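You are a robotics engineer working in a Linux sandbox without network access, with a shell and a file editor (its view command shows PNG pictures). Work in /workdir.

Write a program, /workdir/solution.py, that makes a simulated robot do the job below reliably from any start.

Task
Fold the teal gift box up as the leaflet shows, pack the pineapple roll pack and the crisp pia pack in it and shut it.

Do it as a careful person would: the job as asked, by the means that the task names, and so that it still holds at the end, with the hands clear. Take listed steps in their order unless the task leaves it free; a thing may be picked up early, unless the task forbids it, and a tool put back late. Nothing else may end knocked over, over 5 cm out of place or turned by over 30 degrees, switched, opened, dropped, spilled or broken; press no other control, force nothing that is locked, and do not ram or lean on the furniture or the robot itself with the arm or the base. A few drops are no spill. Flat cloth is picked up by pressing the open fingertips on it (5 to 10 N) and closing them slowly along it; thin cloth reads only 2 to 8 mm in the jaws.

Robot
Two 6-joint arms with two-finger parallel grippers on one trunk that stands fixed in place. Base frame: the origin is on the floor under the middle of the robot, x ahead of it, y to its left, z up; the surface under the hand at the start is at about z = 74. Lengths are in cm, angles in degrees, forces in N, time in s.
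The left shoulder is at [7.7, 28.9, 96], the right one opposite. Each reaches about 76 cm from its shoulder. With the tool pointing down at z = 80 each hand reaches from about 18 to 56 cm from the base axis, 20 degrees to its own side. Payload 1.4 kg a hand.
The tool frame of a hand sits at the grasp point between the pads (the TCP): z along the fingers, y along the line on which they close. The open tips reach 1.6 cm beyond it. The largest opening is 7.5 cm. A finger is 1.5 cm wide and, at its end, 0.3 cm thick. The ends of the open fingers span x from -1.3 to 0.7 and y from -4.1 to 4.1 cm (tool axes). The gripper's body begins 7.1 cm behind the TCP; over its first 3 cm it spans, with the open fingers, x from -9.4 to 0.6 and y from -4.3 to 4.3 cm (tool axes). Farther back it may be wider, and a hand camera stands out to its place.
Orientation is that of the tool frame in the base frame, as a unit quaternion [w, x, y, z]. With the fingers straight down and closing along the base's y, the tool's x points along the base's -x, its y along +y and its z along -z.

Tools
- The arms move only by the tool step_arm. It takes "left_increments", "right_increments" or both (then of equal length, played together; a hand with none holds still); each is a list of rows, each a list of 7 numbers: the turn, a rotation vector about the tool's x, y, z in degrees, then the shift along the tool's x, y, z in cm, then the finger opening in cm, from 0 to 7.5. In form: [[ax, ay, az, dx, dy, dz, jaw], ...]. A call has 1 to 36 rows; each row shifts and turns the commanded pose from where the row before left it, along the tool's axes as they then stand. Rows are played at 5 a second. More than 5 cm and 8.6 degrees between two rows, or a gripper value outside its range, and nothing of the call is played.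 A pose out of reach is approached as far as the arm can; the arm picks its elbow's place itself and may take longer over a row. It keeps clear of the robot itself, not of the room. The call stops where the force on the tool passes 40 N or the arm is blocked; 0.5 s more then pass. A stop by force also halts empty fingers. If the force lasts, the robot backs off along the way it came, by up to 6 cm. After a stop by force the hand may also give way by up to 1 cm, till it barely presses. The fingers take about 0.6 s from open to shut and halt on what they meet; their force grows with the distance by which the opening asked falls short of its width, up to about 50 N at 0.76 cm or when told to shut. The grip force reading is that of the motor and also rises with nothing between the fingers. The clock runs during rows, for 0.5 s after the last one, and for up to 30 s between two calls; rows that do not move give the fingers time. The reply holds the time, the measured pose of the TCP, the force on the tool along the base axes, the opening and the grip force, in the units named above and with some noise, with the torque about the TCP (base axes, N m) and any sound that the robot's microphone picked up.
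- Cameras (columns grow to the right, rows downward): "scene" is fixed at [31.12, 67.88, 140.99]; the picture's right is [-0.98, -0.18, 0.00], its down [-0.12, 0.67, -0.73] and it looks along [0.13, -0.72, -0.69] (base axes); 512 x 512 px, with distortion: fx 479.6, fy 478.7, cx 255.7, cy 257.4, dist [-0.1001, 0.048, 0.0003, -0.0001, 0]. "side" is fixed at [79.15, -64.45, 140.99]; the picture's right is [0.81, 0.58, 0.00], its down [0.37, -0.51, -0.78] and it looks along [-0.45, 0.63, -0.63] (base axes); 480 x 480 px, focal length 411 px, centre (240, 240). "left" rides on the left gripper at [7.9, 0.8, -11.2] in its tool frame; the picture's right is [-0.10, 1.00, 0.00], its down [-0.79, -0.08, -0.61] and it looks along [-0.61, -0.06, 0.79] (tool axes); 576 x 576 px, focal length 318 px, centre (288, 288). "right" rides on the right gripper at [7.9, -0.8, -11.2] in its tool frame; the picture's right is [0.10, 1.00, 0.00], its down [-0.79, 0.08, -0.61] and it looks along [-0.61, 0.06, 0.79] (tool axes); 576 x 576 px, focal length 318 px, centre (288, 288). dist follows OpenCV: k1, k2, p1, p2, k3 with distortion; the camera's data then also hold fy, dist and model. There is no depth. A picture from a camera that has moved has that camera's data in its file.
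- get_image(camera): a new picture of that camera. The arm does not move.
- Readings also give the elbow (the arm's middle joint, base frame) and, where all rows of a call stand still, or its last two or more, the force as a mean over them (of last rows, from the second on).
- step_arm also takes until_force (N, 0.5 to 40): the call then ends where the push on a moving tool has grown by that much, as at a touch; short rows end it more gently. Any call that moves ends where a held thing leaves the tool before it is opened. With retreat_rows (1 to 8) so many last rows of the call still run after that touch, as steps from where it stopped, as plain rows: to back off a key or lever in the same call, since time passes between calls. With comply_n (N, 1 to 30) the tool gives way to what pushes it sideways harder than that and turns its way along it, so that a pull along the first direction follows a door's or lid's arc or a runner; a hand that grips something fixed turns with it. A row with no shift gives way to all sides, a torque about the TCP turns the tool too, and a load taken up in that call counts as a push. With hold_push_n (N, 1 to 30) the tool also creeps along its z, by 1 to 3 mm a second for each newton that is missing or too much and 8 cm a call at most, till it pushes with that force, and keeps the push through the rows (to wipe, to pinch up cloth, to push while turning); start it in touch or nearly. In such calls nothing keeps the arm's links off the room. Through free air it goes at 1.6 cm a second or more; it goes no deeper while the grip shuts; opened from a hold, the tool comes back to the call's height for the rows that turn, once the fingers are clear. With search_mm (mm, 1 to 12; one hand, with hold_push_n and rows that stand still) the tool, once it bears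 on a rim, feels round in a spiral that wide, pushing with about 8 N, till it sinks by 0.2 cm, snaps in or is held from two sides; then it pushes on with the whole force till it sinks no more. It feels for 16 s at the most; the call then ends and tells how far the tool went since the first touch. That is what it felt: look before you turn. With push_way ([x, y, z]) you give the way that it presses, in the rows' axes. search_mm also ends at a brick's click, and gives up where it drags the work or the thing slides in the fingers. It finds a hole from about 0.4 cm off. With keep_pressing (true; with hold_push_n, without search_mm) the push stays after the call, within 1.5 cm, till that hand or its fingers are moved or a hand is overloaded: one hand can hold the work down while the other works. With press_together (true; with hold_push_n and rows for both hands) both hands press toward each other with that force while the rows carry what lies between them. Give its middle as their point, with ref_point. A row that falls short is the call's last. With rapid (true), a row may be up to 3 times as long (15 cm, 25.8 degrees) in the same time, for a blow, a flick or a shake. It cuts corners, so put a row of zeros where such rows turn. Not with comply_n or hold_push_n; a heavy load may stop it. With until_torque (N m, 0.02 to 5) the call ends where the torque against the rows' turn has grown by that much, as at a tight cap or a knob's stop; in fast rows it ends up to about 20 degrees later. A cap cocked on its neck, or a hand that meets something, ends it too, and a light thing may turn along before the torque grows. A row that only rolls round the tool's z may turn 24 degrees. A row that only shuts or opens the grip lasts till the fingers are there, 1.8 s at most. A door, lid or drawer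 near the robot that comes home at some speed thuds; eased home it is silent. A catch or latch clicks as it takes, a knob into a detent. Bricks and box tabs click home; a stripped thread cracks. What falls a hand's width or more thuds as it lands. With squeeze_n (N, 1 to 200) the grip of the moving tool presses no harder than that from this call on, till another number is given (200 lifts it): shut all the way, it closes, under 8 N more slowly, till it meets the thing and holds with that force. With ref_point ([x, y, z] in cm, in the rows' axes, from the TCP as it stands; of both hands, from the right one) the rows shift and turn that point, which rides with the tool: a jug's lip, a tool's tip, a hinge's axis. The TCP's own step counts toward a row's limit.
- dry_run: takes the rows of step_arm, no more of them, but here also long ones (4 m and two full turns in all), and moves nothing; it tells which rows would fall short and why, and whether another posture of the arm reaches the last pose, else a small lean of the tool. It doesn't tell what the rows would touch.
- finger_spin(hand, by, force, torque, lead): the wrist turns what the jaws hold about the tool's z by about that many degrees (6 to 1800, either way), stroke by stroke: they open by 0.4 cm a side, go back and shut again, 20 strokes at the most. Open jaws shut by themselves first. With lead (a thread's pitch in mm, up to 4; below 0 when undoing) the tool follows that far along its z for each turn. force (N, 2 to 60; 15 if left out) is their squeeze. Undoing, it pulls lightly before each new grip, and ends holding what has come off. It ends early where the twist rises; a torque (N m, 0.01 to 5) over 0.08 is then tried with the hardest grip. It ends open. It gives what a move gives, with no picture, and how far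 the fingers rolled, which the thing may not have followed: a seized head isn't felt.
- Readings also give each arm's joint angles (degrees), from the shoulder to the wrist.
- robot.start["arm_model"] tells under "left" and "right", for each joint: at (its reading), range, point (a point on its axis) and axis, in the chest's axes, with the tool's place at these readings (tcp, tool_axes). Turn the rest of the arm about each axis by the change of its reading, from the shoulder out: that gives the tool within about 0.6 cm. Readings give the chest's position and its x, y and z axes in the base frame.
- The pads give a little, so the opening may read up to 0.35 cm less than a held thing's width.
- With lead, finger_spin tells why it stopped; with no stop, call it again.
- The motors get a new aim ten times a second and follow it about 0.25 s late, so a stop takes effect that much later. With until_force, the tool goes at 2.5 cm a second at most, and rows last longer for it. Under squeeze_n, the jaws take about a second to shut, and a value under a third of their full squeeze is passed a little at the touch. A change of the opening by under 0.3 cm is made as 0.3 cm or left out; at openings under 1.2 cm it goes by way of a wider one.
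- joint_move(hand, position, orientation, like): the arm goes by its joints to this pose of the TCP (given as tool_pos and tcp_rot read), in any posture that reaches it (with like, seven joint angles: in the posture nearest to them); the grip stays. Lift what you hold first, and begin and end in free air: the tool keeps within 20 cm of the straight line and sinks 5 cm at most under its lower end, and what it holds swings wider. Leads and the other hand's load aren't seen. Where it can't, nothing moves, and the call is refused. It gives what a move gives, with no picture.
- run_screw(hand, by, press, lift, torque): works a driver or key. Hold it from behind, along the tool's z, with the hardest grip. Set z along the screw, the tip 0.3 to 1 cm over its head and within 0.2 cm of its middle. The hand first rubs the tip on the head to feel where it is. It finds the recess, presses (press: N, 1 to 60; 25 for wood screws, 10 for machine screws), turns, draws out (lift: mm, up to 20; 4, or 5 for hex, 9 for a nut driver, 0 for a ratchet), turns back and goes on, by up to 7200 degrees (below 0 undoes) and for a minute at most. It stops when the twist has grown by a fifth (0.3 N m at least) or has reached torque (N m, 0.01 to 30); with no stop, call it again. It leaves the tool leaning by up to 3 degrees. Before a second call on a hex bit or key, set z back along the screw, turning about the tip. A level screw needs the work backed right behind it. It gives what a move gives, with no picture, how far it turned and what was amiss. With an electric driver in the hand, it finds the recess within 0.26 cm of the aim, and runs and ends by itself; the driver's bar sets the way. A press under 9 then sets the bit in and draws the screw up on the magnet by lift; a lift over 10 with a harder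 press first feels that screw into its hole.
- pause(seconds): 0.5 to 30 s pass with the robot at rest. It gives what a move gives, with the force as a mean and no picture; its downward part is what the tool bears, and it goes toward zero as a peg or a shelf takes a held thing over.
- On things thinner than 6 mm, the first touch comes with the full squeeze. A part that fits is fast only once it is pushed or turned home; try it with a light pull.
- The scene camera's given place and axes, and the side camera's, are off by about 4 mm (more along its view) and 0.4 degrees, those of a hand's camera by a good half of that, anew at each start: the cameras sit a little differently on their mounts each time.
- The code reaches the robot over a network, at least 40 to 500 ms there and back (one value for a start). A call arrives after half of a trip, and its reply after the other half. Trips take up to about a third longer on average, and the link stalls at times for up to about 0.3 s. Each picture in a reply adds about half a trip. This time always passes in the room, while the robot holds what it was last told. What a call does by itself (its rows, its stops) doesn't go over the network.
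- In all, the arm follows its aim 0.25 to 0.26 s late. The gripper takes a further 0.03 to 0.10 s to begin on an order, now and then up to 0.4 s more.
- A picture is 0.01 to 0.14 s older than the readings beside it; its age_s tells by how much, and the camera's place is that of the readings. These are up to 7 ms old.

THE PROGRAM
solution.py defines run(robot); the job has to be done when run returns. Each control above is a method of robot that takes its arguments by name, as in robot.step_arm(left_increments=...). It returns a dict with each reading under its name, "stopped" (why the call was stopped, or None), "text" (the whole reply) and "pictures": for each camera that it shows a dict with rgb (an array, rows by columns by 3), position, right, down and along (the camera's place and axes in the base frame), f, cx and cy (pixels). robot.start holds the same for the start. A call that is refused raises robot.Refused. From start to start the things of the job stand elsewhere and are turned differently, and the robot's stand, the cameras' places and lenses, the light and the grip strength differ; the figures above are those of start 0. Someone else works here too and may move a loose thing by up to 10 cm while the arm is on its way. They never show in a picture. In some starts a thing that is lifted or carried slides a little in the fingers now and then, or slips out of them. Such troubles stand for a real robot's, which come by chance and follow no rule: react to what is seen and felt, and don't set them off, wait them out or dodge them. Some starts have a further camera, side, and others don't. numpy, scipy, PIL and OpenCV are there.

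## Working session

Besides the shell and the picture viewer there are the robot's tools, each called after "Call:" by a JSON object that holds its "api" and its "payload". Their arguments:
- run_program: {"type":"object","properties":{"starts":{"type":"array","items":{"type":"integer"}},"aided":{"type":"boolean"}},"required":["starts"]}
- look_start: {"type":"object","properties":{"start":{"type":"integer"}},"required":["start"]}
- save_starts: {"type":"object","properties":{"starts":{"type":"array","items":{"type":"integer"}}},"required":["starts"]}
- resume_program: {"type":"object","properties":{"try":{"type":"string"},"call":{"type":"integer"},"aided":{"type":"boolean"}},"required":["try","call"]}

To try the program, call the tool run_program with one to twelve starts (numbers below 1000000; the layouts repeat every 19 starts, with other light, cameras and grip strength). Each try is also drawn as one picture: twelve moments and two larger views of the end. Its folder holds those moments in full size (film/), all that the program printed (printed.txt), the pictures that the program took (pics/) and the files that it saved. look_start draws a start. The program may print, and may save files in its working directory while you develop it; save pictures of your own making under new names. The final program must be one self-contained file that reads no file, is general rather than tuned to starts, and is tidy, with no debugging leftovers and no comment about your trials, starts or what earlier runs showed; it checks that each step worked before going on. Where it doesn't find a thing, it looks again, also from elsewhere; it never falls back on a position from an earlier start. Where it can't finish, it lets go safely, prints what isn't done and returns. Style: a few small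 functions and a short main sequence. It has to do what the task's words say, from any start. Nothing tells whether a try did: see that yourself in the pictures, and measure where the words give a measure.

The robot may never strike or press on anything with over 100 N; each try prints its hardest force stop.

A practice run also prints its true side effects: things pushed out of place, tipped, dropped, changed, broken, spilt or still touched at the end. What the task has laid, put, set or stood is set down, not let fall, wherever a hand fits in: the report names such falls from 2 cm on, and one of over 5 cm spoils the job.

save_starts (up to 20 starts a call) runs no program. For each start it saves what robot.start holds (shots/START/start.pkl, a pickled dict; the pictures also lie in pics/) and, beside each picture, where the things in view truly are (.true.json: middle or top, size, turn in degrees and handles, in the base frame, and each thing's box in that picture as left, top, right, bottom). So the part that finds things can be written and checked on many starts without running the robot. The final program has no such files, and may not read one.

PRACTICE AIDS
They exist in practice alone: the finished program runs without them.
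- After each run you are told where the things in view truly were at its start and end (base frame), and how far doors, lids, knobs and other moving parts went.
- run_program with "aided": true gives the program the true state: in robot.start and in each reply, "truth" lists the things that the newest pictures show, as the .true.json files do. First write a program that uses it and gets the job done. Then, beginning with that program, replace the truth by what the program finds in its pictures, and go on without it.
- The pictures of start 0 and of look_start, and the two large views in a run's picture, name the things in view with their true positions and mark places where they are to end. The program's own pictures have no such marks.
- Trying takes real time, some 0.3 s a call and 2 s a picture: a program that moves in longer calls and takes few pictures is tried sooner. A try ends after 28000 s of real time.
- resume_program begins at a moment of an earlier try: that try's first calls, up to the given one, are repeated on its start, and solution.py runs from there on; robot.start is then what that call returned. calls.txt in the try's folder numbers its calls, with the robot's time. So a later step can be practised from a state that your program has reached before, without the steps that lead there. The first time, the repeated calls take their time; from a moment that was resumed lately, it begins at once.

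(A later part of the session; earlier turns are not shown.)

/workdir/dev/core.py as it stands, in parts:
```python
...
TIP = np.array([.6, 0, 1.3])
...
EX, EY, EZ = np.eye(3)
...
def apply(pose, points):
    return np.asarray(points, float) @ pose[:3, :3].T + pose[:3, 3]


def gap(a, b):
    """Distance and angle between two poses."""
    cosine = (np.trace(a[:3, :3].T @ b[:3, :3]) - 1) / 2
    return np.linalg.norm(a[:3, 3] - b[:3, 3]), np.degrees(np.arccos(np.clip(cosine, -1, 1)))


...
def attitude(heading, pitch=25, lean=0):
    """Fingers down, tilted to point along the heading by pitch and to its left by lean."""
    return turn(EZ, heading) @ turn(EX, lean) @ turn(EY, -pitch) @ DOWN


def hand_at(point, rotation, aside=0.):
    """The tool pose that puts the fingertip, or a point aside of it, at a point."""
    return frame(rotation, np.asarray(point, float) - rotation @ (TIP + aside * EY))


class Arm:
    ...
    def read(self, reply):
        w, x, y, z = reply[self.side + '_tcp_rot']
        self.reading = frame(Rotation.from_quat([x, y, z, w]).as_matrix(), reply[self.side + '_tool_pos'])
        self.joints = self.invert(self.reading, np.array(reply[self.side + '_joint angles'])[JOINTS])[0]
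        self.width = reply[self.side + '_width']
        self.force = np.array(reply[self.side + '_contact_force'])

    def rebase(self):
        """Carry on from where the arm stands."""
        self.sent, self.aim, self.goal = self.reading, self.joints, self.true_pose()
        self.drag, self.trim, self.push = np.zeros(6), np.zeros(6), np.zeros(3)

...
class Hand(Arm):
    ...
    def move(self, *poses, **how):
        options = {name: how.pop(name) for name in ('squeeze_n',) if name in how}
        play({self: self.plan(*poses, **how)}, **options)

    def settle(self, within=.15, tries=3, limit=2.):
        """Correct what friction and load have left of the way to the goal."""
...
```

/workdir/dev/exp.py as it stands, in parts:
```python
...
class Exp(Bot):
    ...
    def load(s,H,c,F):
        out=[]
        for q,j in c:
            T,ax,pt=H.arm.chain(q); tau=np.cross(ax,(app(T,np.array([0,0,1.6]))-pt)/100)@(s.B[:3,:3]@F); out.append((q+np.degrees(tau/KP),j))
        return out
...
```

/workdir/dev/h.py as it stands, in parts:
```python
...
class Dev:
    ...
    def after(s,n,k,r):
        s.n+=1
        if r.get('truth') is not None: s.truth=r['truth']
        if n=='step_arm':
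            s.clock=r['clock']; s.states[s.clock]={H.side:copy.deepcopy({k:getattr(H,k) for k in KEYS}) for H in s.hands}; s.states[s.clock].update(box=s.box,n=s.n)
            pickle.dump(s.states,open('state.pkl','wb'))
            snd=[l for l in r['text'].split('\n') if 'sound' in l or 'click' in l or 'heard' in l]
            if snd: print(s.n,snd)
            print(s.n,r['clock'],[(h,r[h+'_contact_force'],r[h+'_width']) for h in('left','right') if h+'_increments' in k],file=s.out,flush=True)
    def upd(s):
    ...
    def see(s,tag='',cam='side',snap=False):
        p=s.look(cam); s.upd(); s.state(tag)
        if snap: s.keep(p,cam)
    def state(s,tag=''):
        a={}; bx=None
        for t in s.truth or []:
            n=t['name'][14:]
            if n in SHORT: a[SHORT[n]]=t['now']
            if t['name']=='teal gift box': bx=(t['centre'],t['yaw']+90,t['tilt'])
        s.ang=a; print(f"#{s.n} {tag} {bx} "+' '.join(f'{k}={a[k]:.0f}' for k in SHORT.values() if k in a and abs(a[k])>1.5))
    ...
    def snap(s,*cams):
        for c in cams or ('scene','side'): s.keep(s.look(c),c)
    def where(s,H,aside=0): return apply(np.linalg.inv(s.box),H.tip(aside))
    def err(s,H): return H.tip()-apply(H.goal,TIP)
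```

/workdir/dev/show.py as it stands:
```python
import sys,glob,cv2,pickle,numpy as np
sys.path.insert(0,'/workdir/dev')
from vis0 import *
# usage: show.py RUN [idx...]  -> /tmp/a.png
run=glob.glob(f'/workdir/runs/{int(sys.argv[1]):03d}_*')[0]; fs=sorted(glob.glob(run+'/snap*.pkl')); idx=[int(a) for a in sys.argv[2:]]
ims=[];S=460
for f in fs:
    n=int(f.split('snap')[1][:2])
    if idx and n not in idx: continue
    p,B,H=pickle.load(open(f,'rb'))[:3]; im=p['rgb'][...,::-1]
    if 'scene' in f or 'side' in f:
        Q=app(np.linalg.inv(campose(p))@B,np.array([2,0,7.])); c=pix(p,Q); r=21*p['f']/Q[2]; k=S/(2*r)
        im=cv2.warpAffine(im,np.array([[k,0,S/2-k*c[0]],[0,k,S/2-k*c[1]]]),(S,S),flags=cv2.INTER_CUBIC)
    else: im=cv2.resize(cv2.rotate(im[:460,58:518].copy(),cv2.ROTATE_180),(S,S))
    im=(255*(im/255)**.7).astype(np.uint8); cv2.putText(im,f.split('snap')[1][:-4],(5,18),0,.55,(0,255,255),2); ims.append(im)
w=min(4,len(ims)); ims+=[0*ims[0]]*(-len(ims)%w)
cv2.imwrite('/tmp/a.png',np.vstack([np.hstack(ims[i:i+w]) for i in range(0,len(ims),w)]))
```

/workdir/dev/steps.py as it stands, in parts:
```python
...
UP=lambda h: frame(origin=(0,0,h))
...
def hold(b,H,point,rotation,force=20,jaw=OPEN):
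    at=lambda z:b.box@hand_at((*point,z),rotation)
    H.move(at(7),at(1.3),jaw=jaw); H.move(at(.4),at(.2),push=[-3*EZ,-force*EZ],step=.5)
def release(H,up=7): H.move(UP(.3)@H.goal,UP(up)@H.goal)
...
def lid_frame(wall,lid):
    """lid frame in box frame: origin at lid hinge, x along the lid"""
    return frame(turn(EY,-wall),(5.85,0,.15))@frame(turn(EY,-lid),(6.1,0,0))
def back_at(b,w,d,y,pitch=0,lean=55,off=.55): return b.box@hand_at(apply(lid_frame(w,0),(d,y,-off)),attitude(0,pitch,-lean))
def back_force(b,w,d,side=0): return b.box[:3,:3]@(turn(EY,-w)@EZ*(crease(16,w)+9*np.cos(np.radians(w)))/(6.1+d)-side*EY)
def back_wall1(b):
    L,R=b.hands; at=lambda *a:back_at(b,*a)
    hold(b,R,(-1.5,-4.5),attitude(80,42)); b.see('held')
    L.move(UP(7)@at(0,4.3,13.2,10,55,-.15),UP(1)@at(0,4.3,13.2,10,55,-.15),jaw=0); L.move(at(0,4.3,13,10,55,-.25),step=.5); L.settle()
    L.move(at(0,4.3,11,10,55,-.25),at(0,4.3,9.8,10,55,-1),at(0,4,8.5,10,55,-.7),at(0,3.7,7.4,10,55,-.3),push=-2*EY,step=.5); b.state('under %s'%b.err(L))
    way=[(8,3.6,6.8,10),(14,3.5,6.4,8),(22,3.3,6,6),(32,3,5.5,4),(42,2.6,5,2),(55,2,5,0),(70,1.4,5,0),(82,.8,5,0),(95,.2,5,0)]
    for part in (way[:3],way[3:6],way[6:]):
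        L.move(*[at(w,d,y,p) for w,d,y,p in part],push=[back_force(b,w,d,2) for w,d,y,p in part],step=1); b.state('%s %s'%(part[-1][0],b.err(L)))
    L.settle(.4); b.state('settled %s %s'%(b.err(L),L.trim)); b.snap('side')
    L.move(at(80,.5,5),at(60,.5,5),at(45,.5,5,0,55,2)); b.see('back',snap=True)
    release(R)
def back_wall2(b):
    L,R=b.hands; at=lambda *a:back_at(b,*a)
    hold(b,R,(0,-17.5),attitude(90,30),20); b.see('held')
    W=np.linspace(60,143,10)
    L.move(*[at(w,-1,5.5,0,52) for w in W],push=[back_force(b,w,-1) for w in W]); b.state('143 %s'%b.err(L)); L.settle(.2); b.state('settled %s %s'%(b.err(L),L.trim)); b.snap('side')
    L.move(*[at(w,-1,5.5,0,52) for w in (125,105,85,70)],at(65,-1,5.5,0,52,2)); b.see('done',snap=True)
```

Call:
{"api": "resume_program", "payload": {"try": "029_start0", "call": 18, "aided": true}}

```text
start 0: the program ran to its end; ended at 75 s after 29 calls; force stops 0; side effects: none; picture: runs/032_start0/film.png
truly, at the start (base frame, cm): teal gift box middle [40.6, -2.6, 74.1], turned -77.0 degrees; pineapple roll pack middle [43.1, 26.3, 74.9], turned -55.0 degrees; teal gift box inside top [41.0, -2.5, 74.3], turned -77.0 degrees; crisp pia pack middle [38.5, -33.0, 74.9], turned 35.0 degrees; teal gift box right front ear middle [34.4, -14.9, 74.1], turned to -0.0 degrees (shut 90.0, open 0.0); teal gift box left front ear middle [29.7, 5.8, 74.1], turned to -0.0 degrees (shut 90.0, open 0.0); teal gift box left wall top middle [37.3, 11.8, 74.1], turned to 0.0 degrees (shut 90.0, open 0.0); teal gift box right outer wall middle [43.1, -13.7, 74.1], turned to -0.0 degrees (shut 90.0, open 0.0); teal gift box left outer wall middle [38.1, 8.5, 74.1], turned to -0.0 degrees (shut 90.0, open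 0.0); teal gift box left inner wall middle [36.6, 15.0, 74.1], turned to 0.0 degrees (shut 90.0, open 0.0); teal gift box right wall top middle [43.9, -17.0, 74.1], turned to 0.0 degrees (shut 90.0, open 0.0); teal gift box right inner wall middle [44.6, -20.3, 74.1], turned to 0.0 degrees (shut 90.0, open 0.0); teal gift box front wall middle [31.9, -4.6, 74.1], turned to 0.0 degrees (shut 90.0, open 0.0); teal gift box right back ear middle [51.6, -11.0, 74.1], turned to 0.0 degrees (shut 90.0, open 0.0); teal gift box left back ear middle [46.9, 9.7, 74.1], turned to 0.0 degrees (shut 90.0, open 0.0); teal gift box back wall middle [49.4, -0.6, 74.1], turned to -0.0 degrees (shut 90.0, open 0.0)
truly, at the end (base frame, cm): teal gift box middle [28.0, -10.8, 74.2], turned -46.0 degrees; pineapple roll pack middle [43.1, 26.3, 74.9], turned -55.0 degrees; teal gift box inside top [28.3, -10.5, 74.3], turned -46.0 degrees; crisp pia pack middle [38.5, -33.0, 74.9], turned 34.0 degrees; teal gift box right outer wall middle [36.0, -19.0, 74.2], turned to 0.1 degrees (shut 90.0, open 0.0); teal gift box right back ear middle [41.3, -12.6, 75.8], turned to -1.3 degrees (shut 90.0, open 0.0); teal gift box right wall top middle [38.4, -21.4, 74.2], turned to -0.0 degrees (shut 90.0, open 0.0); teal gift box tuck flap middle [43.8, 4.7, 86.2], turned to 0.1 degrees (shut 90.0, open 0.0); teal gift box right inner wall middle [40.7, -23.8, 74.2], turned to -0.0 degrees (shut 90.0, open 0.0); teal gift box lid middle [39.0, 0.0, 81.2], turned to -0.2 degrees (shut 90.0, open 0.0); teal gift box back wall middle [34.0, -5.0, 76.0], turned to 36.7 degrees (shut 90.0, open 0.0); teal gift box left lid wing middle [32.2, 6.2, 82.1], turned to 26.0 degrees (shut 90.0, open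 0.0); teal gift box right front ear middle [29.1, -24.6, 74.2], turned to 0.1 degrees (shut 90.0, open 0.0); teal gift box right lid wing middle [45.7, -6.7, 81.3], turned to 0.0 degrees (shut 90.0, open 0.0); teal gift box front wall middle [21.6, -17.1, 74.2], turned to -0.0 degrees (shut 90.0, open 0.0); teal gift box left back ear middle [26.4, 2.5, 75.9], turned to 0.1 degrees (shut 90.0, open 0.0)
truly, parts that move: teal gift box right front ear turns from 90 (shut) to 0 (open) degrees: -0 at the start, -0 to 0.1 on the way, 0.1 at the end; teal gift box left front ear turns from 90 (shut) to 0 (open) degrees: -0 at the start, -0 to -0 on the way, -0 at the end; teal gift box left wall top turns from 90 (shut) to 0 (open) degrees: 0 at the start, 0 to 0 on the way, 0 at the end; teal gift box right outer wall turns from 90 (shut) to 0 (open) degrees: -0 at the start, -0 to 0.1 on the way, 0.1 at the end; teal gift box left outer wall turns from 90 (shut) to 0 (open) degrees: -0 at the start, -0 to 1.6 on the way, 0.6 at the end; teal gift box left inner wall turns from 90 (shut) to 0 (open) degrees: 0 at the start, 0 to 0 on the way, 0 at the end; teal gift box right wall top turns from 90 (shut) to 0 (open) degrees: 0 at the start, 0 to 0 on the way, -0 at the end; teal gift box right inner wall turns from 90 (shut) to 0 (open) degrees: 0 at the start, 0 to 0 on the way, -0 at the end
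resume 34.7 34.7
#19  ([31.8, 0.4, 74.2], 0.0, 0) LW=13
#22 held ([31.8, 0.4, 74.1], 0.0, 0) LW=13
#27 under [-0.33  0.33 -0.4 ] ([31.8, 0.4, 74.1], 0.0, 0) LW=49
#28 22 [ 0.11  1.04 -1.12] ([31.9, 0.4, 74.1], 0.0, 0) B=14 LW=52
#29 55 [ 1.8   1.85 -0.63] ([32.0, 0.3, 74.1], -1.0, 0) B=40 lid=4 LW=48
#30 95 [2.56 1.85 0.12] ([32.0, 0.3, 74.1], -1.0, 0) B=69 LW=35
#33 settled [-0.02 -0.39  0.07] [ 2.14  0.91  0.13  3.22 -3.7   0.24] ([29.9, -0.5, 74.2], 13.0, 0) B=72 lid=3 LW=26
#36 back ([29.9, -0.5, 74.1], 12.0, 0) B=43 LW=26
#40 held ([29.9, -0.5, 74.1], 12.0, 0) B=42 LW=26
#41 143 [ 3.14  1.68 -1.27] ([24.3, -8.5, 74.4], 39.0, 2) B=36 RBe=-2 LW=24
#44 settled [-0.41 -0.1  -0.05] [ 2.81 -1.66  1.66  4.25 -5.45  2.9 ] ([27.6, -11.0, 74.2], 47.0, 0) B=35 LW=26
#47 done ([28.0, -10.8, 74.2], 44.0, 0) B=37 LW=26
```

```bash
cd /workdir; python3 dev/show.py 32; cat runs/032*/log.txt | cut -c1-120
```

```text
20 38.2 [('right', [0.0, 0.0, 1.3], 7.51)]
21 40.1 [('right', [-1.6, -2.4, 24.5], 7.48)]
23 43.8 [('left', [-3.2, -1.6, 1.6], 0.0)]
24 45.0 [('left', [-3.4, 0.4, 1.8], 0.0)]
25 45.9 [('left', [0.3, 1.0, 1.9], 0.0)]
26 46.9 [('left', [0.9, 0.3, 1.7], 0.0)]
27 50.4 [('left', [0.3, 4.4, -0.3], 0.0)]
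28 52.2 [('left', [0.6, 5.5, -5.1], 0.0)]
29 54.1 [('left', [8.2, 8.3, -1.8], 0.0)]
30 56.3 [('left', [8.4, 12.0, 2.0], 0.0)]
31 57.3 [('left', [2.9, 4.8, 1.3], 0.0)]
32 58.7 [('left', [0.2, 1.0, -0.9], 0.0)]
33 59.7 [('left', [-2.1, 0.2, -0.8], 0.0)]
35 61.3 [('left', [-5.5, -0.5, 0.4], 0.0)]
37 63.4 [('right', [-0.8, 0.2, -2.0], 7.51)]
38 65.5 [('right', [0.6, -1.3, 1.1], 7.51)]
39 67.1 [('right', [-0.8, 0.3, 1.4], 7.51)]
41 70.3 [('left', [0.6, 0.8, 2.8], 0.0)]
42 71.3 [('left', [4.3, 3.2, -0.1], 0.0)]
43 72.3 [('left', [1.4, -0.4, -1.1], 0.0)]
44 73.2 [('left', [-0.6, -0.6, -2.5], 0.0)]
46 75.1 [('left', [-3.9, 0.8, 0.8], 0.0)]
```

View /tmp/a.png

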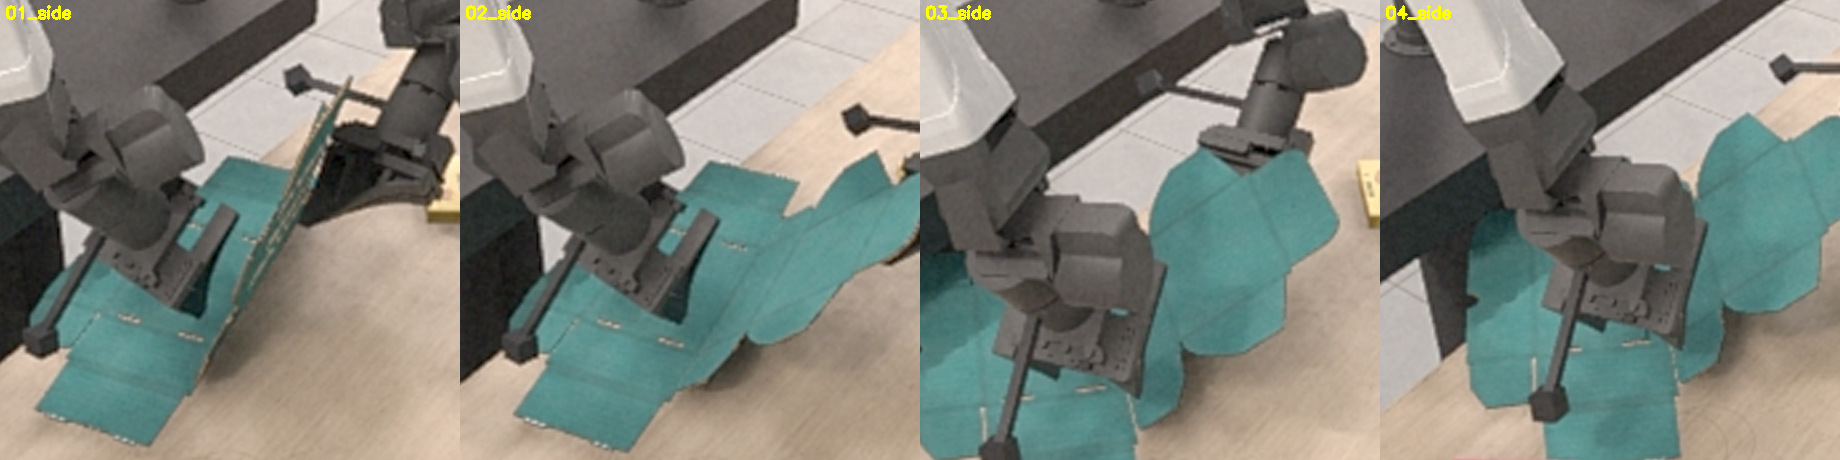

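```bash
cd /workdir; sed -n '20,22p;37,40p' runs/032*/calls.txt | cut -c1-700; python3 - <<'E'
import pickle,sys,glob
sys.path.insert(0,'dev')
from core import *
np.set_printoptions(precision=2,suppress=True,linewidth=200)
for f in sorted(glob.glob('runs/032*/snap*.pkl')):
    p,B,H,t=pickle.load(open(f,'rb'))
    print(f, {k:apply(v[0],TIP) for k,v in H.items()})
st=pickle.load(open(glob.glob('runs/032*/state.pkl')[0],'rb'))
for k,v in st.items():
    if v['n'] in (20,21,37,38,39,41): r=v['right']; print(v['n'],r['sent'][:3,3],r['goal'][:3,3],r['aim'],r['push'])
E
```

```text
20 38.2 s step_arm
21 40.1 s step_arm
22 40.2 s get_image
37 63.4 s step_arm
38 65.5 s step_arm
39 67.1 s step_arm
40 67.2 s get_image
runs/032_start0/snap01_side.pkl {'left': array([37.63,  5.01, 80.54]), 'right': array([28.96, -4.98, 73.49])}
runs/032_start0/snap02_side.pkl {'left': array([47.26,  6.53, 80.02]), 'right': array([28.96, -4.98, 73.49])}
runs/032_start0/snap03_side.pkl {'left': array([30.4 ,  5.22, 77.61]), 'right': array([ 36.13, -14.55,  75.27])}
runs/032_start0/snap04_side.pkl {'left': array([42.2 ,  8.18, 79.46]), 'right': array([ 36.13, -14.55,  75.27])}
20 [29.8  -3.42 76.88] [30.23 -4.52 76.67] [ 39.75  22.65 141.38 -20.57  64.71 -35.56] [0. 0. 0.]
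21 [ 23.3  -10.6   70.42] [30.23 -4.52 75.57] [ 39.75  25.36 141.59 -23.49  64.71 -35.56] [  0.   0. -20.]
37 [30.57 -2.77 84.47] [30.23 -4.52 82.57] [ 39.75   9.86 138.03  -4.43  64.71 -35.56] [0. 0. 0.]
38 [ 33.9  -17.48  76.51] [ 33.57 -17.75  76.73] [ 16.86  23.2  129.84  22.19  60.68 -87.88] [0. 0. 0.]
39 [ 29.81 -20.23  72.5 ] [ 33.57 -17.75  75.63] [ 16.86  25.3  130.3   19.63  60.68 -87.88] [  0.   0. -20.]
41 [ 29.81 -20.23  72.5 ] [ 33.57 -17.75  75.63] [ 16.86  25.3  130.3   19.63  60.68 -87.88] [  0.   0. -20.]
```

```bash
cd /workdir; python3 - <<'E'
s=open('dev/h.py').read()
s=s.replace("for h in('left','right') if h+'_increments' in k]","for h in('left','right')],[h[0] for h in k if 'incr' in h]")
s=s.replace("        if n=='step_arm':\n","        if n=='step_arm':\n            s.last=r\n")
open('dev/h.py','w').write(s)
E
cat > solution.py <<'E'
import sys; sys.path.insert(0,'/workdir/dev')
from h import *; from steps import *
def run(robot):
    b=Dev(robot,parent='029'); L,R=b.hands; b.see()
    first=True
    for pitch,F in ((42,20),(42,12),(42,7),(30,20),(20,20)):
        hold(b,R,(-1.5,-4.5),attitude(80,pitch),F); f=[R.force[2]]; g=gap(R.sent,R.reading)
        if first: print(b.last['text'][:300])
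        for i in range(2):
            L.move(UP(.5*(-1)**i)@L.goal); f.append(b.last['right_contact_force'][2])
            if first: print(b.last['text'][:200]); first=False
        release(R); print(pitch,F,np.array(g),np.array(f),b.err(R)); R.rebase() if np.linalg.norm(b.err(R))>2 else None
E
```

```text
(no output)
```

Call:
{"api": "resume_program", "payload": {"try": "029_start0", "call": 18, "aided": true}}

```text
start 0: the program ran to its end; ended at 71 s after 26 calls; force stops 0; side effects: none; picture: runs/033_start0/film.png
truly, at the start (base frame, cm): teal gift box middle [40.6, -2.6, 74.1], turned -77.0 degrees; pineapple roll pack middle [43.1, 26.3, 74.9], turned -55.0 degrees; teal gift box inside top [41.0, -2.5, 74.3], turned -77.0 degrees; crisp pia pack middle [38.5, -33.0, 74.9], turned 35.0 degrees; teal gift box right front ear middle [34.4, -14.9, 74.1], turned to -0.0 degrees (shut 90.0, open 0.0); teal gift box left front ear middle [29.7, 5.8, 74.1], turned to -0.0 degrees (shut 90.0, open 0.0); teal gift box left wall top middle [37.3, 11.8, 74.1], turned to 0.0 degrees (shut 90.0, open 0.0); teal gift box right outer wall middle [43.1, -13.7, 74.1], turned to -0.0 degrees (shut 90.0, open 0.0); teal gift box left outer wall middle [38.1, 8.5, 74.1], turned to -0.0 degrees (shut 90.0, open 0.0); teal gift box left inner wall middle [36.6, 15.0, 74.1], turned to 0.0 degrees (shut 90.0, open 0.0); teal gift box right wall top middle [43.9, -17.0, 74.1], turned to 0.0 degrees (shut 90.0, open 0.0); teal gift box right inner wall middle [44.6, -20.3, 74.1], turned to 0.0 degrees (shut 90.0, open 0.0); teal gift box front wall middle [31.9, -4.6, 74.1], turned to 0.0 degrees (shut 90.0, open 0.0); teal gift box right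 back ear middle [51.6, -11.0, 74.1], turned to 0.0 degrees (shut 90.0, open 0.0); teal gift box left back ear middle [46.9, 9.7, 74.1], turned to 0.0 degrees (shut 90.0, open 0.0); teal gift box back wall middle [49.4, -0.6, 74.1], turned to -0.0 degrees (shut 90.0, open 0.0)
truly, at the end (base frame, cm): teal gift box middle [31.9, 0.5, 74.1], turned -90.0 degrees; pineapple roll pack middle [43.1, 26.3, 74.9], turned -55.0 degrees; teal gift box inside top [32.3, 0.5, 74.3], turned -90.0 degrees; crisp pia pack middle [38.5, -33.0, 74.9], turned 35.0 degrees; teal gift box left lid wing middle [49.7, 9.9, 74.7], turned to 13.0 degrees (shut 90.0, open 0.0); teal gift box right outer wall middle [31.9, -10.9, 74.2], turned to 0.0 degrees (shut 90.0, open 0.0); teal gift box front wall middle [22.9, 0.4, 74.2], turned to 0.0 degrees (shut 90.0, open 0.0); teal gift box right front ear middle [23.1, -10.2, 74.2], turned to 0.0 degrees (shut 90.0, open 0.0); teal gift box right wall top middle [31.9, -14.3, 74.2], turned to 0.0 degrees (shut 90.0, open 0.0); teal gift box lid middle [49.6, 0.5, 74.1], turned to -0.0 degrees (shut 90.0, open 0.0); teal gift box back wall middle [40.8, 0.5, 74.1], turned to -0.0 degrees (shut 90.0, open 0.0); teal gift box left back ear middle [40.6, 11.1, 74.2], turned to 0.1 degrees (shut 90.0, open 0.0); teal gift box right back ear middle [40.7, -10.1, 74.2], turned to 0.0 degrees (shut 90.0, open 0.0); teal gift box tuck flap middle [58.0, 0.5, 74.2], turned to 0.1 degrees (shut 90.0, open 0.0); teal gift box right inner wall middle [31.9, -17.7, 74.2], turned to 0.0 degrees (shut 90.0, open 0.0); teal gift box left outer wall middle [31.8, 11.9, 74.2], turned to 0.0 degrees (shut 90.0, open 0.0)
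truly, parts that move: teal gift box right front ear turns from 90 (shut) to 0 (open) degrees: -0 at the start, -0 to -0 on the way, 0 at the end; teal gift box left front ear turns from 90 (shut) to 0 (open) degrees: -0 at the start, -0 to -0 on the way, -0 at the end; teal gift box left wall top turns from 90 (shut) to 0 (open) degrees: 0 at the start, 0 to 0 on the way, 0 at the end; teal gift box right outer wall turns from 90 (shut) to 0 (open) degrees: -0 at the start, -0 to -0 on the way, 0 at the end; teal gift box left outer wall turns from 90 (shut) to 0 (open) degrees: -0 at the start, -0 to -0 on the way, 0 at the end; teal gift box left inner wall turns from 90 (shut) to 0 (open) degrees: 0 at the start, 0 to 0 on the way, 0 at the end; teal gift box right wall top turns from 90 (shut) to 0 (open) degrees: 0 at the start, 0 to 0 on the way, 0 at the end; teal gift box right inner wall turns from 90 (shut) to 0 (open) degrees: 0 at the start, 0 to 0 on the way, 0 at the end
resume 34.7 34.7
#19  ([31.8, 0.4, 74.2], 0.0, 0) LW=13
clock: 40.1
left_tool_pos: [50.4, 10.18, 84.55]
left_tcp_rot: [0.223, 0.047, 0.96, 0.16]
left_contact_force: [4.1, -3.2, -0.3]
left_wrist_torque: [0.06, 0.02, 0.04]
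left_width: 7.51
left_gripper_force: 0.1
left_joint angles: [31.7, 48.3, 0.0, 69.1, 47.7, 118.5, 22.2]
left_elbow: [24.5, 18.61, 113.61
clock: 41.1
left_tool_pos: [50.27, 10.25, 84.88]
left_tcp_rot: [0.222, 0.048, 0.961, 0.161]
left_contact_force: [0.5, -1.0, -2.1]
left_wrist_torque: [-0.03, -0.07, 0.04]
left_width: 7.51
left_gripper_
42 20 [10.04 19.15] [24.3 24.3 24. ] [0.26 0.19 0.23]
42 12 [ 6.51 11.86] [21.2 21.1 20.8] [0.19 0.25 0.21]
42 7 [3.95 6.66] [17.2 15.1 13.7] [0.21 0.26 0.26]
30 20 [ 8.68 15.23] [26.5 26.3 25.6] [0.24 0.07 0.06]
20 20 [ 7.49 12.25] [24.2 24.8 25.1] [0.1  0.11 0.02]
```

```bash
cd /workdir; python3 - <<'E'
s=open('dev/h.py').read()
s=s.replace("            s.last=r\n","            s.last=r\n            for H in s.hands: H.read(r)\n")
s=s.replace("r[h+'_width']) for h in('left','right')]","r[h+'_width'],s.where(H).round(1).tolist(),np.round(gap(H.sent,H.reading),1).tolist()) for h,H in zip(('left','right'),s.hands)]").replace("[(h,r[h+","[(r[h+")
open('dev/h.py','w').write(s)
s=open('dev/steps.py').read()
s=s.replace("hold(b,R,(-1.5,-4.5),attitude(80,42)); b.see('held')","hold(b,R,(-1.5,-4.5),attitude(80,35),15); b.see('held')")
s=s.replace("L.settle(.4); b.state('settled %s %s'%(b.err(L),L.trim)); b.snap('side')","for i in range(3): L.settle(.4,1); b.state('settled %s %s'%(b.err(L),L.trim))\n    b.snap('side','scene','right','left')")
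open('dev/steps.py','w').write(s)
E
cat > solution.py <<'E'
import sys; sys.path.insert(0,'/workdir/dev')
from h import *; from steps import *
def run(robot):
    b=Dev(robot,parent='029'); L,R=b.hands; b.see()
    back_wall1(b)
E
```

```text
(no output)
```

Call:
{"api": "resume_program", "payload": {"try": "029_start0", "call": 18, "aided": true}}

```text
start 0: the program ran to its end; ended at 62 s after 21 calls; force stops 0; side effects: gift mailer left dust is still touched; picture: runs/034_start0/film.png
truly, at the start (base frame, cm): teal gift box middle [40.6, -2.6, 74.1], turned -77.0 degrees; pineapple roll pack middle [43.1, 26.3, 74.9], turned -55.0 degrees; teal gift box inside top [41.0, -2.5, 74.3], turned -77.0 degrees; crisp pia pack middle [38.5, -33.0, 74.9], turned 35.0 degrees; teal gift box right front ear middle [34.4, -14.9, 74.1], turned to -0.0 degrees (shut 90.0, open 0.0); teal gift box left front ear middle [29.7, 5.8, 74.1], turned to -0.0 degrees (shut 90.0, open 0.0); teal gift box left wall top middle [37.3, 11.8, 74.1], turned to 0.0 degrees (shut 90.0, open 0.0); teal gift box right outer wall middle [43.1, -13.7, 74.1], turned to -0.0 degrees (shut 90.0, open 0.0); teal gift box left outer wall middle [38.1, 8.5, 74.1], turned to -0.0 degrees (shut 90.0, open 0.0); teal gift box left inner wall middle [36.6, 15.0, 74.1], turned to 0.0 degrees (shut 90.0, open 0.0); teal gift box right wall top middle [43.9, -17.0, 74.1], turned to 0.0 degrees (shut 90.0, open 0.0); teal gift box right inner wall middle [44.6, -20.3, 74.1], turned to 0.0 degrees (shut 90.0, open 0.0); teal gift box front wall middle [31.9, -4.6, 74.1], turned to 0.0 degrees (shut 90.0, open 0.0); teal gift box right back ear middle [51.6, -11.0,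 74.1], turned to 0.0 degrees (shut 90.0, open 0.0); teal gift box left back ear middle [46.9, 9.7, 74.1], turned to 0.0 degrees (shut 90.0, open 0.0); teal gift box back wall middle [49.4, -0.6, 74.1], turned to -0.0 degrees (shut 90.0, open 0.0)
truly, at the end (base frame, cm): teal gift box middle [31.4, -0.6, 74.2], turned -93.0 degrees; pineapple roll pack middle [43.1, 26.3, 74.9], turned -55.0 degrees; teal gift box inside top [31.8, -0.7, 74.3], turned -93.0 degrees; crisp pia pack middle [38.5, -33.0, 74.9], turned 35.0 degrees; teal gift box left lid wing middle [43.6, 8.0, 84.6], turned to 26.5 degrees (shut 90.0, open 0.0); teal gift box left back ear middle [39.4, 9.6, 76.6], turned to 0.1 degrees (shut 90.0, open 0.0); teal gift box lid middle [44.0, -1.2, 83.9], turned to 0.8 degrees (shut 90.0, open 0.0); teal gift box back wall middle [39.0, -1.0, 76.7], turned to 55.2 degrees (shut 90.0, open 0.0); teal gift box right outer wall middle [30.9, -12.0, 74.2], turned to 0.1 degrees (shut 90.0, open 0.0); teal gift box right back ear middle [38.5, -11.6, 76.5], turned to 0.0 degrees (shut 90.0, open 0.0); teal gift box front wall middle [22.5, -0.2, 74.2], turned to 0.1 degrees (shut 90.0, open 0.0); teal gift box right front ear middle [22.1, -10.9, 74.2], turned to 0.1 degrees (shut 90.0, open 0.0); teal gift box left outer wall middle [31.9, 10.7, 74.2], turned to 0.0 degrees (shut 90.0, open 0.0); teal gift box right wall top middle [30.7, -15.4, 74.2], turned to 0.0 degrees (shut 90.0, open 0.0); teal gift box right lid wing middle [43.6, -10.7, 84.0], turned to 0.0 degrees (shut 90.0, open 0.0); teal gift box tuck flap middle [48.7, -1.4, 90.9], turned to -1.3 degrees (shut 90.0, open 0.0)
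truly, parts that move: teal gift box right front ear turns from 90 (shut) to 0 (open) degrees: -0 at the start, -0 to 0.1 on the way, 0.1 at the end; teal gift box left front ear turns from 90 (shut) to 0 (open) degrees: -0 at the start, -0 to -0 on the way, -0 at the end; teal gift box left wall top turns from 90 (shut) to 0 (open) degrees: 0 at the start, 0 to 0 on the way, -0 at the end; teal gift box right outer wall turns from 90 (shut) to 0 (open) degrees: -0 at the start, -0 to 0.1 on the way, 0.1 at the end; teal gift box left outer wall turns from 90 (shut) to 0 (open) degrees: -0 at the start, -0 to -0 on the way, 0 at the end; teal gift box left inner wall turns from 90 (shut) to 0 (open) degrees: 0 at the start, 0 to 0 on the way, 0 at the end; teal gift box right wall top turns from 90 (shut) to 0 (open) degrees: 0 at the start, 0 to 0 on the way, 0 at the end; teal gift box right inner wall turns from 90 (shut) to 0 (open) degrees: 0 at the start, 0 to 0 on the way, 0 at the end
resume 34.7 34.7
#19  ([31.8, 0.4, 74.2], 0.0, 0) LW=13
#22 held ([31.8, 0.4, 74.1], 0.0, 0) LW=13
#26 under [-0.26  0.3  -0.5 ] ([31.8, 0.4, 74.1], 0.0, 0) LW=49
#27 22 [ 0.23  0.93 -1.16] ([32.0, 0.4, 74.1], -1.0, 0) B=14 lid=2 LW=52
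#28 55 [ 1.8   1.74 -0.47] ([32.1, 0.3, 74.1], -2.0, 0) B=42 lid=4 LW=48
#29 95 [2.69 1.79 0.31] ([32.1, 0.3, 74.1], -2.0, 0) B=70 LW=35
#30 settled [ 0.52  0.83 -0.35] [ 2.79  0.4   0.59  0.84 -0.91  0.62] ([32.6, -0.2, 74.1], -6.0, 0) B=95 lid=-6 LW=27
#31 settled [ 0.19 -0.6  -0.45] [ 3.    1.2   0.29  1.29 -3.33  0.62] ([32.5, -0.3, 74.1], -6.0, 0) B=98 lid=-11 LW=26
#32 settled [ 0.07 -0.55 -0.45] [ 2.57  0.98  0.51  2.33 -4.61  0.62] ([32.5, -0.3, 74.2], -6.0, 0) B=99 lid=-11 LW=26
#38 back ([32.4, -0.2, 74.1], -5.0, 0) B=61 LW=26
```

```bash
cd /workdir; python3 dev/show.py 34 1 2 3 4; cat runs/034*/log.txt | cut -c1-220
```

```text
20 38.2 [([3.9, -3.9, -0.2], 7.51, [18.3, 9.2, 9.0], [0.8, 1.2]), ([-0.2, 0.3, 1.2], 7.51, [-1.9, -4.7, 1.1], [0.5, 1.2])] ['r']
21 39.8 [([4.1, -3.1, -0.3], 7.51, [18.3, 9.2, 9.0], [0.8, 1.2]), ([-3.1, -3.2, 24.3], 7.45, [-2.4, -5.0, 0.0], [7.5, 13.3])] ['r']
23 43.4 [([-2.1, -1.4, 1.0], 0.0, [16.3, 13.4, 1.2], [0.6, 1.9]), ([-4.0, -3.2, 24.8], 7.45, [-2.4, -5.0, -0.0], [7.5, 13.4])] ['l']
24 44.5 [([-2.8, 0.5, 1.8], 0.0, [16.5, 13.0, 0.6], [0.6, 0.1]), ([-3.4, -3.1, 23.0], 7.45, [-2.4, -5.0, -0.0], [7.5, 13.4])] ['l']
25 45.5 [([-4.3, 0.3, 2.1], 0.0, [16.3, 12.9, 0.5], [0.7, 1.6]), ([-2.6, -3.5, 23.3], 7.45, [-2.4, -5.0, -0.0], [7.5, 13.4])] ['l']
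26 49.2 [([1.7, 3.6, 0.0], 0.0, [15.4, 7.7, -0.1], [1.2, 1.1]), ([-2.2, -3.0, 24.1], 7.45, [-2.4, -5.0, -0.0], [7.5, 13.4])] ['l']
27 51.0 [([0.5, 4.9, -5.4], 0.0, [15.0, 6.9, 2.0], [4.2, 5.4]), ([-2.9, -3.8, 24.6], 7.48, [-2.4, -5.0, -0.0], [7.5, 13.3])] ['l']
28 52.9 [([7.1, 7.7, -0.9], 0.0, [12.7, 6.7, 6.0], [4.6, 7.9]), ([-3.3, -3.5, 24.6], 7.48, [-2.3, -5.1, -0.0], [7.5, 13.2])] ['l']
29 55.1 [([9.1, 12.2, 3.5], 0.0, [8.5, 6.8, 6.8], [4.6, 7.9]), ([-3.9, -4.3, 23.9], 7.48, [-2.3, -5.1, -0.0], [7.5, 13.2])] ['l']
30 56.0 [([5.5, 8.3, 2.1], 0.0, [6.4, 5.8, 6.1], [5.6, 11.3]), ([-2.4, -3.9, 24.0], 7.48, [-2.2, -5.4, 0.0], [7.4, 12.9])] ['l']
31 57.0 [([3.0, 7.9, 1.3], 0.0, [6.0, 4.4, 6.0], [4.6, 11.2]), ([-2.6, -5.5, 26.5], 7.48, [-2.2, -5.4, -0.0], [7.3, 12.7])] ['l']
32 58.0 [([10.0, 3.9, -2.1], 0.0, [5.9, 4.4, 6.0], [4.8, 11.9]), ([-2.6, -5.5, 27.0], 7.48, [-2.2, -5.4, -0.0], [7.3, 12.8])] ['l']
37 59.9 [([-4.3, -0.3, 1.0], 0.0, [11.4, 4.5, 3.7], [0.3, 0.9]), ([-1.8, -4.1, 24.8], 7.48, [-2.2, -5.4, -0.0], [7.3, 12.9])] ['l']
39 61.7 [([-5.2, 0.5, 0.3], 0.0, [10.3, 6.0, 3.7], [0.4, 0.9]), ([-0.5, 0.0, -1.2], 7.51, [-1.7, -3.9, 7.3], [1.1, 1.1])] ['r']
```

View /tmp/a.png

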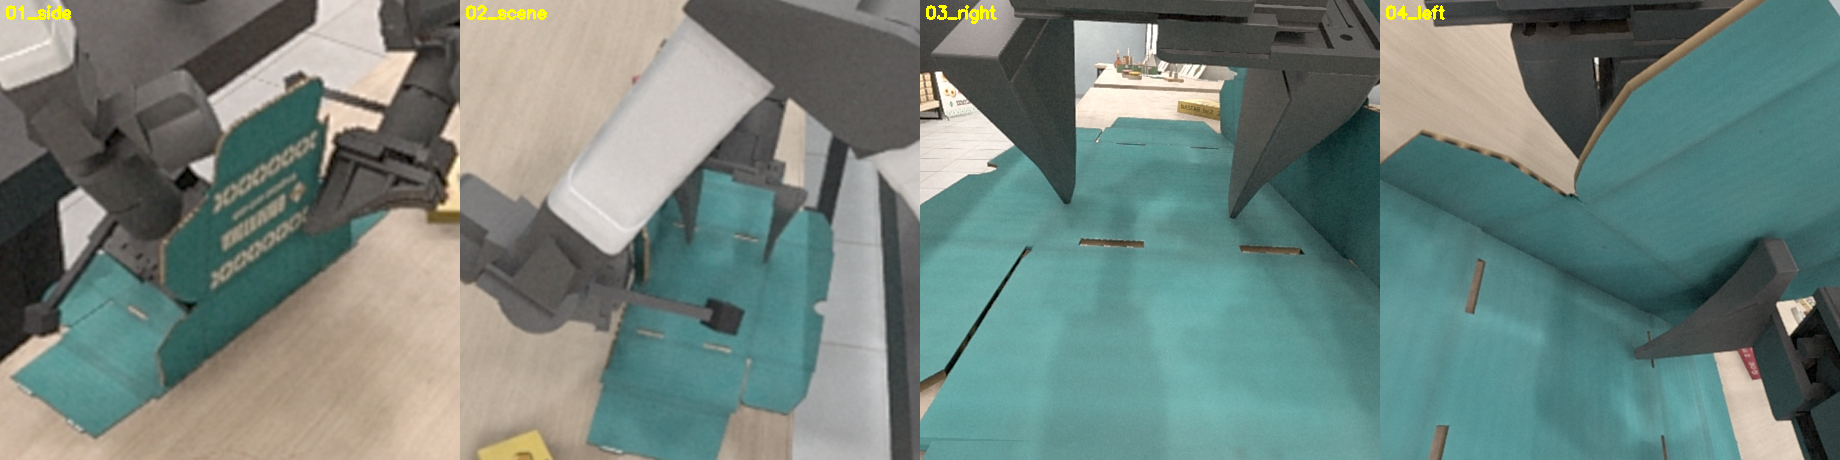

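```bash
cd /workdir; python3 - <<'E'
s=open('dev/steps.py').read()
s=s[:s.index('def back_wall1')]
s+='''def back_wall1(b):
    L,R=b.hands
    def at(w,y,d=3.8,off=.25,lid=0): return b.box@hand_at(apply(lid_frame(w,lid),(d,y,-off)),attitude(0,max(10-w/5,0),-55))
    hold(b,R,(-2.2,-4),attitude(75,30),15,jaw=6.5); b.see('held')
    L.move(UP(7)@at(0,13.2,4.3,-.15),UP(1)@at(0,13.2,4.3,-.15),jaw=0); L.move(at(0,13,4.3,-.25),step=.5); L.settle()
    L.move(at(0,11,4.3,-.25),at(0,9.8,4.3,-1),at(0,8.5,4,-.7),at(0,7.2,3.8,-.3),push=-2*EY,step=.5); b.state('under %s'%b.err(L))
    for W in ([8,15,22],[32,42,55],[68,80,92]):
        L.move(*[at(w,6.8,lid=w/7) for w in W],push=[back_force(b,w,3.8,2) for w in W],step=1); b.state('%s %s'%(W[-1],b.err(L)))
    L.settle(.6,1); b.state('settled %s %s'%(b.err(L),L.trim))
    L.move(at(75,6.8),at(55,7),at(40,7),back_at(b,40,0,5.5,0,52,1.5)); b.see('back',snap=True)
    release(R)
def back_wall2(b):
    L,R=b.hands; at=lambda *a:back_at(b,*a)
    hold(b,R,(0,-17.5),attitude(90,20),18); b.see('held')
    for W in ([55,70,85,100],[115,130,143]):
        L.move(*[at(w,-1,5.5,0,52) for w in W],push=[back_force(b,w,-1) for w in W]); b.state('%s %s'%(W[-1],b.err(L)))
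    L.settle(.2); b.state('settled %s %s'%(b.err(L),L.trim)); b.snap('side')
    L.move(*[at(w,-1,5.5,0,52) for w in (125,105,85,70)],at(65,-1,5.5,0,52,2)); b.see('done',snap=True)
'''
open('dev/steps.py','w').write(s)
E
cat > solution.py <<'E'
import sys; sys.path.insert(0,'/workdir/dev')
from h import *; from steps import *
def run(robot):
    b=Dev(robot,parent='029'); L,R=b.hands; b.see()
    back_wall1(b); back_wall2(b)
E
```

```text
(no output)
```

Call:
{"api": "resume_program", "payload": {"try": "029_start0", "call": 18, "aided": true}}

```text
start 0: the program ran to its end; ended at 74 s after 28 calls; force stops 0; side effects: gift mailer right side is still touched; gift mailer right inner is still touched; gift mailer left dust is still touched; picture: runs/035_start0/film.png
truly, at the start (base frame, cm): teal gift box middle [40.6, -2.6, 74.1], turned -77.0 degrees; pineapple roll pack middle [43.1, 26.3, 74.9], turned -55.0 degrees; teal gift box inside top [41.0, -2.5, 74.3], turned -77.0 degrees; crisp pia pack middle [38.5, -33.0, 74.9], turned 35.0 degrees; teal gift box right front ear middle [34.4, -14.9, 74.1], turned to -0.0 degrees (shut 90.0, open 0.0); teal gift box left front ear middle [29.7, 5.8, 74.1], turned to -0.0 degrees (shut 90.0, open 0.0); teal gift box left wall top middle [37.3, 11.8, 74.1], turned to 0.0 degrees (shut 90.0, open 0.0); teal gift box right outer wall middle [43.1, -13.7, 74.1], turned to -0.0 degrees (shut 90.0, open 0.0); teal gift box left outer wall middle [38.1, 8.5, 74.1], turned to -0.0 degrees (shut 90.0, open 0.0); teal gift box left inner wall middle [36.6, 15.0, 74.1], turned to 0.0 degrees (shut 90.0, open 0.0); teal gift box right wall top middle [43.9, -17.0, 74.1], turned to 0.0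 degrees (shut 90.0, open 0.0); teal gift box right inner wall middle [44.6, -20.3, 74.1], turned to 0.0 degrees (shut 90.0, open 0.0); teal gift box front wall middle [31.9, -4.6, 74.1], turned to 0.0 degrees (shut 90.0, open 0.0); teal gift box right back ear middle [51.6, -11.0, 74.1], turned to 0.0 degrees (shut 90.0, open 0.0); teal gift box left back ear middle [46.9, 9.7, 74.1], turned to 0.0 degrees (shut 90.0, open 0.0); teal gift box back wall middle [49.4, -0.6, 74.1], turned to -0.0 degrees (shut 90.0, open 0.0)
truly, at the end (base frame, cm): teal gift box middle [26.0, -4.2, 74.2], turned -75.0 degrees; pineapple roll pack middle [43.1, 26.3, 74.9], turned -55.0 degrees; teal gift box inside top [26.4, -4.1, 74.3], turned -75.0 degrees; crisp pia pack middle [38.5, -33.0, 74.9], turned 35.0 degrees; teal gift box right wall top middle [29.7, -18.5, 74.1], turned to -0.3 degrees (shut 90.0, open 0.0); teal gift box right outer wall middle [28.9, -15.2, 74.2], turned to -0.0 degrees (shut 90.0, open 0.0); teal gift box right inner wall middle [30.6, -21.7, 74.1], turned to 0.3 degrees (shut 90.0, open 0.0); teal gift box lid middle [39.8, -0.5, 82.5], turned to -0.0 degrees (shut 90.0, open 0.0); teal gift box left lid wing middle [36.8, 8.2, 83.3], turned to 26.7 degrees (shut 90.0, open 0.0); teal gift box right back ear middle [36.4, -12.4, 76.2], turned to -0.2 degrees (shut 90.0, open 0.0); teal gift box tuck flap middle [45.6, 1.0, 88.4], turned to -0.9 degrees (shut 90.0, open 0.0); teal gift box back wall middle [33.8, -2.1, 76.3], turned to 44.9 degrees (shut 90.0, open 0.0); teal gift box right front ear middle [20.1, -16.7, 74.2], turned to 1.4 degrees (shut 90.0, open 0.0); teal gift box left back ear middle [30.9, 8.1, 76.3], turned to 1.3 degrees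 (shut 90.0, open 0.0); teal gift box right lid wing middle [42.3, -9.7, 82.5], turned to -1.5 degrees (shut 90.0, open 0.0); teal gift box front wall middle [17.4, -6.4, 74.2], turned to -0.0 degrees (shut 90.0, open 0.0)
truly, parts that move: teal gift box right front ear turns from 90 (shut) to 0 (open) degrees: -0 at the start, -0 to 1.7 on the way, 1.4 at the end; teal gift box left front ear turns from 90 (shut) to 0 (open) degrees: -0 at the start, -0 to -0 on the way, 0 at the end; teal gift box left wall top turns from 90 (shut) to 0 (open) degrees: 0 at the start, 0 to 0 on the way, -0 at the end; teal gift box right outer wall turns from 90 (shut) to 0 (open) degrees: -0 at the start, -0 to 2.3 on the way, -0 at the end; teal gift box left outer wall turns from 90 (shut) to 0 (open) degrees: -0 at the start, -0 to -0 on the way, 0 at the end; teal gift box left inner wall turns from 90 (shut) to 0 (open) degrees: 0 at the start, 0 to 0 on the way, -0 at the end; teal gift box right wall top turns from 90 (shut) to 0 (open) degrees: 0 at the start, -0.7 to 1.7 on the way, -0.3 at the end; teal gift box right inner wall turns from 90 (shut) to 0 (open) degrees: 0 at the start, 0 to 0.7 on the way, 0.3 at the end
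resume 34.7 34.7
#19  ([31.8, 0.4, 74.2], 0.0, 0) LW=13
#22 held ([31.8, 0.4, 74.1], 0.0, 0) LW=13
#28 under [-0.2   0.42 -0.39] ([31.8, 0.4, 74.1], 0.0, 0) LW=49
#29 22 [-0.36  0.47 -1.43] ([32.0, 0.3, 74.1], -1.0, 0) B=14 lid=2 LW=51
#30 55 [ 0.04  0.75 -1.38] ([32.0, 0.3, 74.1], -1.0, 0) B=50 lid=4 LW=41
#31 92 [ 0.61  0.33 -0.57] ([32.0, 0.3, 74.1], -1.0, 0) B=91 lid=3 LW=26
#32 settled [ 0.45  0.33 -0.24] [ 0.2  -0.32  0.28  0.33 -0.72  0.  ] ([32.0, 0.3, 74.1], -1.0, 0) B=92 lid=2 LW=26
#34 back ([32.0, 0.3, 74.1], -1.0, 0) B=38 LW=53
#38 held ([30.6, -1.5, 74.2], -2.0, 0) B=42 LW=29
#39 100 [2.33 1.23 0.2 ] ([30.1, -1.8, 75.0], 0.0, 4) B=60 RFe=2 RO=2 RT=2 lid=-9 LW=27
#40 143 [4.15 1.73 0.07] ([28.9, -2.3, 74.2], 4.0, 0) B=56 LBe=2 lid=-8 LW=42
#43 settled [-0.54 -0.16  0.3 ] [ 0.31 -1.32  0.01  0.37 -3.47  0.82] ([26.0, -4.2, 74.8], 15.0, 4) B=61 RFe=2 RO=2 LW=27
#46 done ([26.0, -4.2, 74.2], 15.0, 0) B=45 LW=27
```

```bash
cd /workdir; python3 dev/show.py 35; tail -14 runs/035*/log.txt | cut -c1-220
```

```text
29 52.7 [([-0.2, 3.1, -4.8], 0.0, [14.7, 7.3, 2.4], [4.2, 5.9]), ([-1.7, -2.6, 22.7], 6.48, [-3.0, -4.5, 0.0], [7.2, 12.4])] ['l']
30 54.8 [([6.5, 2.5, -4.1], 0.0, [11.3, 7.6, 7.0], [3.5, 5.9]), ([-3.2, -2.3, 22.7], 6.48, [-3.0, -4.5, 0.0], [7.2, 12.3])] ['l']
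31 57.4 [([5.2, 4.2, -1.5], 0.0, [5.5, 7.1, 9.4], [2.0, 3.3]), ([-3.0, -3.1, 23.0], 6.48, [-3.0, -4.5, 0.1], [7.2, 12.3])] ['l']
32 58.4 [([6.6, 4.1, -1.8], 0.0, [5.3, 7.1, 9.7], [2.9, 6.3]), ([-1.7, -4.0, 23.2], 6.48, [-3.0, -4.5, 0.0], [7.2, 12.3])] ['l']
33 60.5 [([1.0, 2.0, 2.0], 0.0, [12.4, 5.9, 3.6], [2.2, 3.1]), ([-2.1, -1.7, 23.0], 6.48, [-3.0, -4.5, 0.1], [7.2, 12.3])] ['l']
35 62.4 [([-0.9, 0.5, 0.8], 0.0, [11.5, 5.5, 3.2], [1.4, 2.2]), ([-0.2, -0.5, -3.2], 6.48, [-2.3, -3.8, 7.3], [1.1, 1.4])] ['r']
36 64.5 [([0.7, -0.3, 1.9], 0.0, [11.5, 5.5, 3.2], [1.4, 2.2]), ([-0.4, 0.2, 0.5], 7.48, [-0.3, -17.7, 1.2], [0.7, 0.6])] ['r']
37 66.1 [([0.6, 0.9, 1.3], 0.0, [11.5, 5.5, 3.2], [1.4, 2.2]), ([-2.7, 0.7, 23.6], 7.45, [-0.7, -17.9, -0.0], [5.1, 8.5])] ['r']
39 67.9 [([8.4, 6.9, 1.9], 0.0, [7.8, 6.8, 5.5], [4.1, 7.4]), ([-1.3, -0.8, 23.5], 7.45, [0.9, -16.3, -0.0], [5.0, 8.8])] ['l']
40 69.3 [([7.0, 9.6, 6.8], 0.0, [6.2, 7.4, 3.7], [6.0, 11.6]), ([-3.2, -1.4, 24.1], 7.48, [0.9, -16.4, -0.1], [4.9, 8.6])] ['l']
41 70.3 [([4.6, -0.3, 0.8], 0.0, [0.1, 5.0, 2.0], [3.1, 7.5]), ([-2.5, -1.7, 24.1], 7.48, [0.8, -16.9, -0.0], [4.7, 8.3])] ['l']
42 71.2 [([0.6, 0.1, -3.8], 0.0, [0.2, 4.8, 2.9], [1.7, 2.5]), ([-3.0, -0.7, 23.4], 7.45, [0.9, -16.8, -0.0], [4.7, 8.2])] ['l']
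43 72.2 [([-0.4, -0.2, -2.7], 0.0, [1.6, 5.3, 4.0], [1.2, 1.8]), ([-2.8, -1.0, 24.0], 7.45, [0.9, -16.8, -0.0], [4.7, 8.1])] ['l']
45 74.2 [([-4.6, 1.2, 0.7], 0.0, [10.0, 5.5, 4.4], [0.3, 1.0]), ([-2.5, -1.0, 23.8], 7.45, [0.8, -16.8, -0.0], [4.7, 8.0])] ['l']
```

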